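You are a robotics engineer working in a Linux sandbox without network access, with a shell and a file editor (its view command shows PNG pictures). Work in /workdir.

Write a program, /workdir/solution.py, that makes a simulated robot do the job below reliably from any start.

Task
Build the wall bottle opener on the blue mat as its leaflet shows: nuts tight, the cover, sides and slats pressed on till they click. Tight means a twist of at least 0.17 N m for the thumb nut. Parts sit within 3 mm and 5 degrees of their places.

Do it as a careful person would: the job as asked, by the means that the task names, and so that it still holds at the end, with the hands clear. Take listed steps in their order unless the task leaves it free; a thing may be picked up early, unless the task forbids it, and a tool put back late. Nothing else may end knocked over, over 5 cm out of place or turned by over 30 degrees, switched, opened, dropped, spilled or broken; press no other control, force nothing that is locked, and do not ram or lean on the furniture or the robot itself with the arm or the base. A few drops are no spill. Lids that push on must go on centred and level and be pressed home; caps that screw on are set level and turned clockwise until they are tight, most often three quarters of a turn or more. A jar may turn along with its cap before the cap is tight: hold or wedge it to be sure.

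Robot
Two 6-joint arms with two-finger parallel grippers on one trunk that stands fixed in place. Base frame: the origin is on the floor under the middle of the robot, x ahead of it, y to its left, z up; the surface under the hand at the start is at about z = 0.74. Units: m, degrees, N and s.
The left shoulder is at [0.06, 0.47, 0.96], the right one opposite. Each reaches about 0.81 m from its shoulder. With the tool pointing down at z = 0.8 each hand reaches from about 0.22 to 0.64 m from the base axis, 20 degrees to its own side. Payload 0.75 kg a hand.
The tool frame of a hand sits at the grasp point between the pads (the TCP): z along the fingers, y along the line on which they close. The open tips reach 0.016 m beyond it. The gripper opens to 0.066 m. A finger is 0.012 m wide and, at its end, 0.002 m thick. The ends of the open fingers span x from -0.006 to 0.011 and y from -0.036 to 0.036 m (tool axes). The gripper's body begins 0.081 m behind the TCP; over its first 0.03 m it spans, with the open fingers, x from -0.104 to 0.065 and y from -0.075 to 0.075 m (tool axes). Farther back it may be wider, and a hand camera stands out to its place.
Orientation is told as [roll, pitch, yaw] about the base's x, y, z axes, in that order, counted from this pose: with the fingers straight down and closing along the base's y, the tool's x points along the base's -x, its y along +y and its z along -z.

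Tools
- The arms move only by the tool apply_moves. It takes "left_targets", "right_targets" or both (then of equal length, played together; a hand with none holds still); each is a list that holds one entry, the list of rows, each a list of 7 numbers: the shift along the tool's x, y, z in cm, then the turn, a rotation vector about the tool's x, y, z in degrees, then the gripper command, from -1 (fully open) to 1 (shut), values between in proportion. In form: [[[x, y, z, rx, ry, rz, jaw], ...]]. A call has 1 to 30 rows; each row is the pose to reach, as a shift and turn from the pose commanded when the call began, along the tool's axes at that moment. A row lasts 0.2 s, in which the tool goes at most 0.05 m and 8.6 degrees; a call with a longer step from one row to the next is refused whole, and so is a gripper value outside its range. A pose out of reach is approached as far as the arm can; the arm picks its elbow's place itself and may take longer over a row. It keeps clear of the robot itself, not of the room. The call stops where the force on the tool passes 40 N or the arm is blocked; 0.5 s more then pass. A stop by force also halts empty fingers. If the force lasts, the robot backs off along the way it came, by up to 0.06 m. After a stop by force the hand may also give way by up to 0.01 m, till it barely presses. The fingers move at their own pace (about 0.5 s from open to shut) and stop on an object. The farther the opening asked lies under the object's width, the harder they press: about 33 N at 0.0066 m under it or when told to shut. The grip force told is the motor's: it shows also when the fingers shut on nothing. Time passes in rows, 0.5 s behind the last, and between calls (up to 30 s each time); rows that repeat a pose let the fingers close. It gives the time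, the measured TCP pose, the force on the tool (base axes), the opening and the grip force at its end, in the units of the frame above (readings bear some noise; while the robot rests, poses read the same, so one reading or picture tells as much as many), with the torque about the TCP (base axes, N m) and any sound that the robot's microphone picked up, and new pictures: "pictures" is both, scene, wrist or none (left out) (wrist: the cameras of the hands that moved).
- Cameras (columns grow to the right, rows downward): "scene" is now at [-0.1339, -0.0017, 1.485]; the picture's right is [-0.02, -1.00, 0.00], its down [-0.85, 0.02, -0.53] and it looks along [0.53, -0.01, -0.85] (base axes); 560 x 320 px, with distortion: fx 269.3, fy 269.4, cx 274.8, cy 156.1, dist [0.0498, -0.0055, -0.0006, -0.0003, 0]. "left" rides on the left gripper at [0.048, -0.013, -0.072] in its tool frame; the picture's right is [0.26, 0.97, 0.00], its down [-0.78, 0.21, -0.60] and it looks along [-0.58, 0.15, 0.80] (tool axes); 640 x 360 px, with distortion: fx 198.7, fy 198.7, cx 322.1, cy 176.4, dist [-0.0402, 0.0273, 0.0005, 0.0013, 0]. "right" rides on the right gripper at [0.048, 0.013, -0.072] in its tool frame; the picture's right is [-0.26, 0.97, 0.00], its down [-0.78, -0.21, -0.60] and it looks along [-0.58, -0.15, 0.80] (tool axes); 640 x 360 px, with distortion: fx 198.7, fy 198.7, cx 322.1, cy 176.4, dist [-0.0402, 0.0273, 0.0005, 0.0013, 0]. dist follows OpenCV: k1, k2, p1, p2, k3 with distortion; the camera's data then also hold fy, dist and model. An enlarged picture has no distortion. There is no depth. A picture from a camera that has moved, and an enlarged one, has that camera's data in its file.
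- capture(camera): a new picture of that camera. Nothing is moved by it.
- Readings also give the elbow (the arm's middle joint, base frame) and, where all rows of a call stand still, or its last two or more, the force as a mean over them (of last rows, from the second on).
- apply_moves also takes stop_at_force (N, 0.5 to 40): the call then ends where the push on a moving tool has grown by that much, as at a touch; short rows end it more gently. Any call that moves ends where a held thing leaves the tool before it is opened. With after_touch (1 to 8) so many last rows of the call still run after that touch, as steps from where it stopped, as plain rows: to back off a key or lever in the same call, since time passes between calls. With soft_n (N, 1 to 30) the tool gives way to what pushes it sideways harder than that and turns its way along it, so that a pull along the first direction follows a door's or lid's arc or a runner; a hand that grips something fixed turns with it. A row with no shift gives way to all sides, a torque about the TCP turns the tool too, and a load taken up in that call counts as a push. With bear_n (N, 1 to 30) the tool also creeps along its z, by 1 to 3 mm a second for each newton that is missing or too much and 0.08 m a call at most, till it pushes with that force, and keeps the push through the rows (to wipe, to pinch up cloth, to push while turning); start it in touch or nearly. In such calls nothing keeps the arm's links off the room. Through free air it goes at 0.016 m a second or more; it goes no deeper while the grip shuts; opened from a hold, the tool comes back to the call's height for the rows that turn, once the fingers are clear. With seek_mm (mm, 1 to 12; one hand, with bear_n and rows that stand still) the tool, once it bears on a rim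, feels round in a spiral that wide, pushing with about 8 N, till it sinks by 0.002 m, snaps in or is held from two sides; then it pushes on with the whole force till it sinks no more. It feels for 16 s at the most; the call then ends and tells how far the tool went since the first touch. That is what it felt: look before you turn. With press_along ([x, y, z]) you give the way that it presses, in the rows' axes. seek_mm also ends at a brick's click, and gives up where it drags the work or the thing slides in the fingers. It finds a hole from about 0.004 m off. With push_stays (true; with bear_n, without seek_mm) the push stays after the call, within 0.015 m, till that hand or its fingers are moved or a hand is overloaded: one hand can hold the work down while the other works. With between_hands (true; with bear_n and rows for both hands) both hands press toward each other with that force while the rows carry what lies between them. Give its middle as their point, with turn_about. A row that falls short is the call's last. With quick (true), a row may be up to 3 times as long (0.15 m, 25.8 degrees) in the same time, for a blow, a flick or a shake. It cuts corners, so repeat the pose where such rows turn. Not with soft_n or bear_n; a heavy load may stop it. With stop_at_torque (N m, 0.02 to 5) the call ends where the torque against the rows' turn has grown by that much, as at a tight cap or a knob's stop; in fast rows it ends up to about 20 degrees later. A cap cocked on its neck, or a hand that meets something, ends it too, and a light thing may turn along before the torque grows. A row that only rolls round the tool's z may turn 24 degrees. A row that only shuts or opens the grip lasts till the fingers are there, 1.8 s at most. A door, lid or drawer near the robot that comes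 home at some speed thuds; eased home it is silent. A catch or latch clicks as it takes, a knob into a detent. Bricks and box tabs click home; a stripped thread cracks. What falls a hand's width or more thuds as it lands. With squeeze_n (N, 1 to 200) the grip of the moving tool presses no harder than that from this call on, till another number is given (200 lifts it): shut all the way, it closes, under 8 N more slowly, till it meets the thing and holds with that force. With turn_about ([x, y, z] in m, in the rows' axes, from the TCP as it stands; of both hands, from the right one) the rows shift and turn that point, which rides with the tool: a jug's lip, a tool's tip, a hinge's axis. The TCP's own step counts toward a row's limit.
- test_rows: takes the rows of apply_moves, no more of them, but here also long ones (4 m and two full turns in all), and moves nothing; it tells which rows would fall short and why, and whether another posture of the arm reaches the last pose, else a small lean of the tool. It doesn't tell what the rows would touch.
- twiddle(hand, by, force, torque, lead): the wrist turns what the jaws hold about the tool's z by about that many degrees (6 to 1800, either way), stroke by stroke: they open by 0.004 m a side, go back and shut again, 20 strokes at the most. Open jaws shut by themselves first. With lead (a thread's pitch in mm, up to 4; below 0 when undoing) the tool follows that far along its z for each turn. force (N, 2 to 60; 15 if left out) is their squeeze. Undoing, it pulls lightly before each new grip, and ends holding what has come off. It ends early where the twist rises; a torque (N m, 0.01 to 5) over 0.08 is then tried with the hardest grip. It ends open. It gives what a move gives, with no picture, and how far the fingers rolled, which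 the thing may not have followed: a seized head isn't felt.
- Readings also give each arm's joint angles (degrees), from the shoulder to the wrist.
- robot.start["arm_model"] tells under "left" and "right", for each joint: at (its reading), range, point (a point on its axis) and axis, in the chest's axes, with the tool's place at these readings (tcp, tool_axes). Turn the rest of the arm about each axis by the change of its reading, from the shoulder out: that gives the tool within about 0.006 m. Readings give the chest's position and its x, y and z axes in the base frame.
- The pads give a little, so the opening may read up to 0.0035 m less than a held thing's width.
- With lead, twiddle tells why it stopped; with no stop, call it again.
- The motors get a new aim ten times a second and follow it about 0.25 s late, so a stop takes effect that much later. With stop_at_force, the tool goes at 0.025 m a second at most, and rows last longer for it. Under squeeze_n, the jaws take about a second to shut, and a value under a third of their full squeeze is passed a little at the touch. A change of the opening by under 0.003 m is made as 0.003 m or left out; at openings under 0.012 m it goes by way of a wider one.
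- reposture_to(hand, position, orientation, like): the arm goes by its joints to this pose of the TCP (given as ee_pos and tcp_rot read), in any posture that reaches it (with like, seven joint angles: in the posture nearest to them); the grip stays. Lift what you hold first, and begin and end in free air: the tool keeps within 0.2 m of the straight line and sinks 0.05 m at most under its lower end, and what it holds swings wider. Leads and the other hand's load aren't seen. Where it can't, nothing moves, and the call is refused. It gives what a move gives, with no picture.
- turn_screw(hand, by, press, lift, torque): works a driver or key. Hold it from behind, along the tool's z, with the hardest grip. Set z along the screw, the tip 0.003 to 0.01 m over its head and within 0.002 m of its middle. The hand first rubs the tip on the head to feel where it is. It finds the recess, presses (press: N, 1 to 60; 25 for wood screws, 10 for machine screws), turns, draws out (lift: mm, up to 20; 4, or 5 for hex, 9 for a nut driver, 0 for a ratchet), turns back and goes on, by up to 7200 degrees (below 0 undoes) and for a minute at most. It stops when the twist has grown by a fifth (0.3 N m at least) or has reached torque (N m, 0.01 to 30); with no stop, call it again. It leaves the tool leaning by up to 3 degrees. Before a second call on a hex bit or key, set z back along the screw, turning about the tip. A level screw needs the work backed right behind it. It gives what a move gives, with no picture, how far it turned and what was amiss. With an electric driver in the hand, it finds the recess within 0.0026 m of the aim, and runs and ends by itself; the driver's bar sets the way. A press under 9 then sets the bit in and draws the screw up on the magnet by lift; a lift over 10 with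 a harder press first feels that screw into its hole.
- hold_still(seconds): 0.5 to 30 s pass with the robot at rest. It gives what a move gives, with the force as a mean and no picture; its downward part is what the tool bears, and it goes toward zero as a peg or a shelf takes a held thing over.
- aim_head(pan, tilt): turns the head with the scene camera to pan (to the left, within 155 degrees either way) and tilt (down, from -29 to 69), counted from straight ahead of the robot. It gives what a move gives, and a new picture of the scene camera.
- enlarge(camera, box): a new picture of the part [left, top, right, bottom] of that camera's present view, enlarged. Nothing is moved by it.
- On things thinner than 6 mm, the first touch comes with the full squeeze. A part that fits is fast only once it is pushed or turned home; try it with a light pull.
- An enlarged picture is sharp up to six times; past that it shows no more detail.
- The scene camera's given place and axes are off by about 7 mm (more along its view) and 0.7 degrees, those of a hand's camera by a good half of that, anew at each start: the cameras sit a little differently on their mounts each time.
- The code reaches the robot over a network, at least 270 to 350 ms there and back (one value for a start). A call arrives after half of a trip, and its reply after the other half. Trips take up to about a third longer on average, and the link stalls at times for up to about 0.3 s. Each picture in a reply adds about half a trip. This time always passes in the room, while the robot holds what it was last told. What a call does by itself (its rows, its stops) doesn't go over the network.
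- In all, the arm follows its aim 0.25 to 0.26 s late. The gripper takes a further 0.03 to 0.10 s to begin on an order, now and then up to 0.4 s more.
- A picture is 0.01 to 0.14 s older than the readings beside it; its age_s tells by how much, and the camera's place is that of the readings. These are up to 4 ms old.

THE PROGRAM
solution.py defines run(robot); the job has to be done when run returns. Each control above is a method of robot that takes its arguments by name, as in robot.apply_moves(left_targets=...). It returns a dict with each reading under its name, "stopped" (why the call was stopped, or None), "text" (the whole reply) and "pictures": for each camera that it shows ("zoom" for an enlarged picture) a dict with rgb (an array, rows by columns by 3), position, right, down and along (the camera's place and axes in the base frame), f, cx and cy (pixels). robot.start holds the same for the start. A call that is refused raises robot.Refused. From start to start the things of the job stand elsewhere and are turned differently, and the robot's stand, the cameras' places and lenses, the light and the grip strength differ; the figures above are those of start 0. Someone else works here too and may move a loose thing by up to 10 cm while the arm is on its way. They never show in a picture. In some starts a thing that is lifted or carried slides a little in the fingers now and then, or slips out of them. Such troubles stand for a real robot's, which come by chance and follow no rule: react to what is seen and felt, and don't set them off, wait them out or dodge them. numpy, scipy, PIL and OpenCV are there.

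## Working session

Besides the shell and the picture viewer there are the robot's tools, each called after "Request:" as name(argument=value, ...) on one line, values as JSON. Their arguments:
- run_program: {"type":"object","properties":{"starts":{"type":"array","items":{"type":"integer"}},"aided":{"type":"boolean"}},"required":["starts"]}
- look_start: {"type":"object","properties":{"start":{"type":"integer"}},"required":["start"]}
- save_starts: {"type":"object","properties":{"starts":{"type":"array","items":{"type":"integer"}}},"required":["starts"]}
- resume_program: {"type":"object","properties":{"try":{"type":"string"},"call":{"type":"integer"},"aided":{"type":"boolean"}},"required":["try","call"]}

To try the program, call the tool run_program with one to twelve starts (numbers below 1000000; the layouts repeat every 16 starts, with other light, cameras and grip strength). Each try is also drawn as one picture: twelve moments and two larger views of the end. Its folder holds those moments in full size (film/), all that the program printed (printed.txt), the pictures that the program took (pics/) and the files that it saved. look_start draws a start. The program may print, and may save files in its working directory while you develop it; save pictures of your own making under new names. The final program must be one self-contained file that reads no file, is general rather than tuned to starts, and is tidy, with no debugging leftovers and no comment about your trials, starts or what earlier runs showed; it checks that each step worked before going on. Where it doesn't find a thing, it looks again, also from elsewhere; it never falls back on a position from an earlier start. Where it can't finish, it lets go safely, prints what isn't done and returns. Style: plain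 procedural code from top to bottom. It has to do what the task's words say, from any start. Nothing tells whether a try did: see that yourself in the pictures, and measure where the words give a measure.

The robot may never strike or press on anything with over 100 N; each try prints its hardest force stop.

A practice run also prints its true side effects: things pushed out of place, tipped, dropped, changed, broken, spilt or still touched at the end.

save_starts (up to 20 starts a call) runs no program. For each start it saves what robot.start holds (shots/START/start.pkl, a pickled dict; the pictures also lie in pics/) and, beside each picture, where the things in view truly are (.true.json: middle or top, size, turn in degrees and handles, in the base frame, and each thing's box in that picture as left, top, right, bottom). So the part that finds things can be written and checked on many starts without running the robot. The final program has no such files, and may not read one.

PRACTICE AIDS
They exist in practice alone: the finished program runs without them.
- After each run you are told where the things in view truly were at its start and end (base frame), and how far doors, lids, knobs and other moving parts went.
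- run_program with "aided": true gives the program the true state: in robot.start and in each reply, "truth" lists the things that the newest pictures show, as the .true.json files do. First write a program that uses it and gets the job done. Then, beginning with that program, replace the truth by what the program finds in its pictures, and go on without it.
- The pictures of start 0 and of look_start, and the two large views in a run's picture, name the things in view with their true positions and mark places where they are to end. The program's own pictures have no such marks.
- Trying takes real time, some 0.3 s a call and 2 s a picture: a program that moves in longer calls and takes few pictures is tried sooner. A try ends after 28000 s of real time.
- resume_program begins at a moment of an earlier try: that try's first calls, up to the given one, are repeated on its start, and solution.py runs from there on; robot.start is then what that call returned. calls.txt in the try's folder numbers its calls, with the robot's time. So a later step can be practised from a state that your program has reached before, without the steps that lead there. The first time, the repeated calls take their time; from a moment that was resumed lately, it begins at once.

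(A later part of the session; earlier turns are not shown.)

View /tmp/c.jpg

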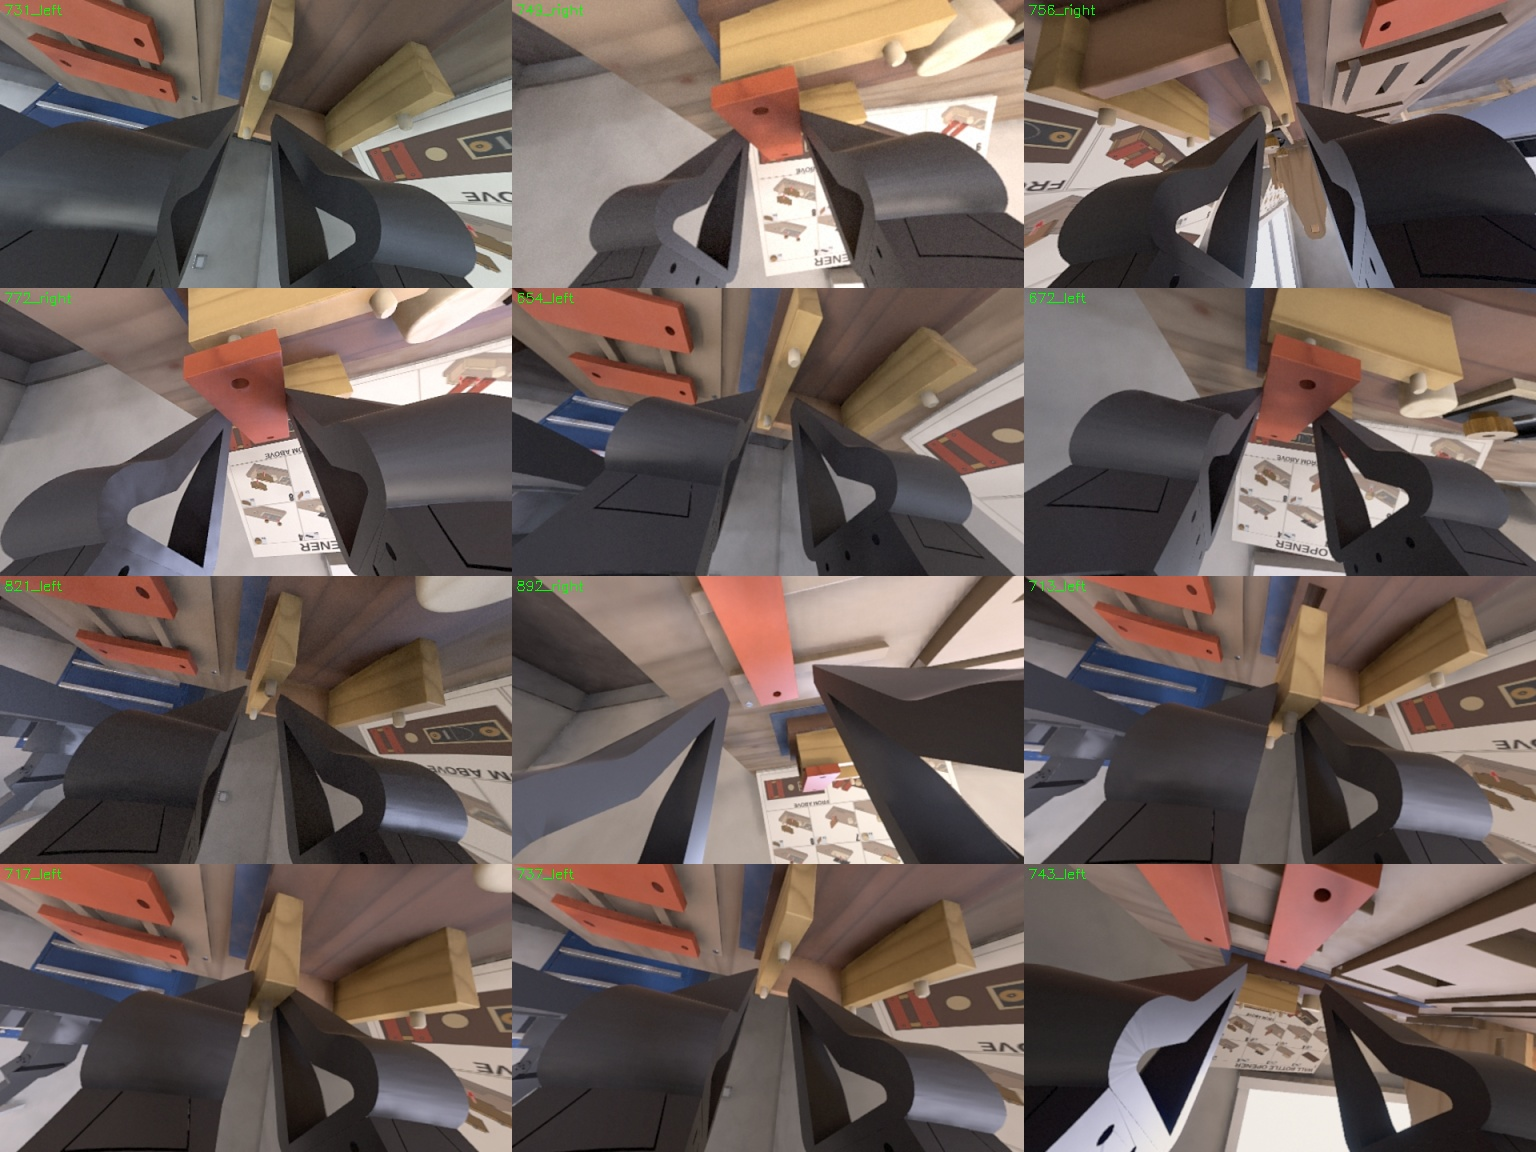

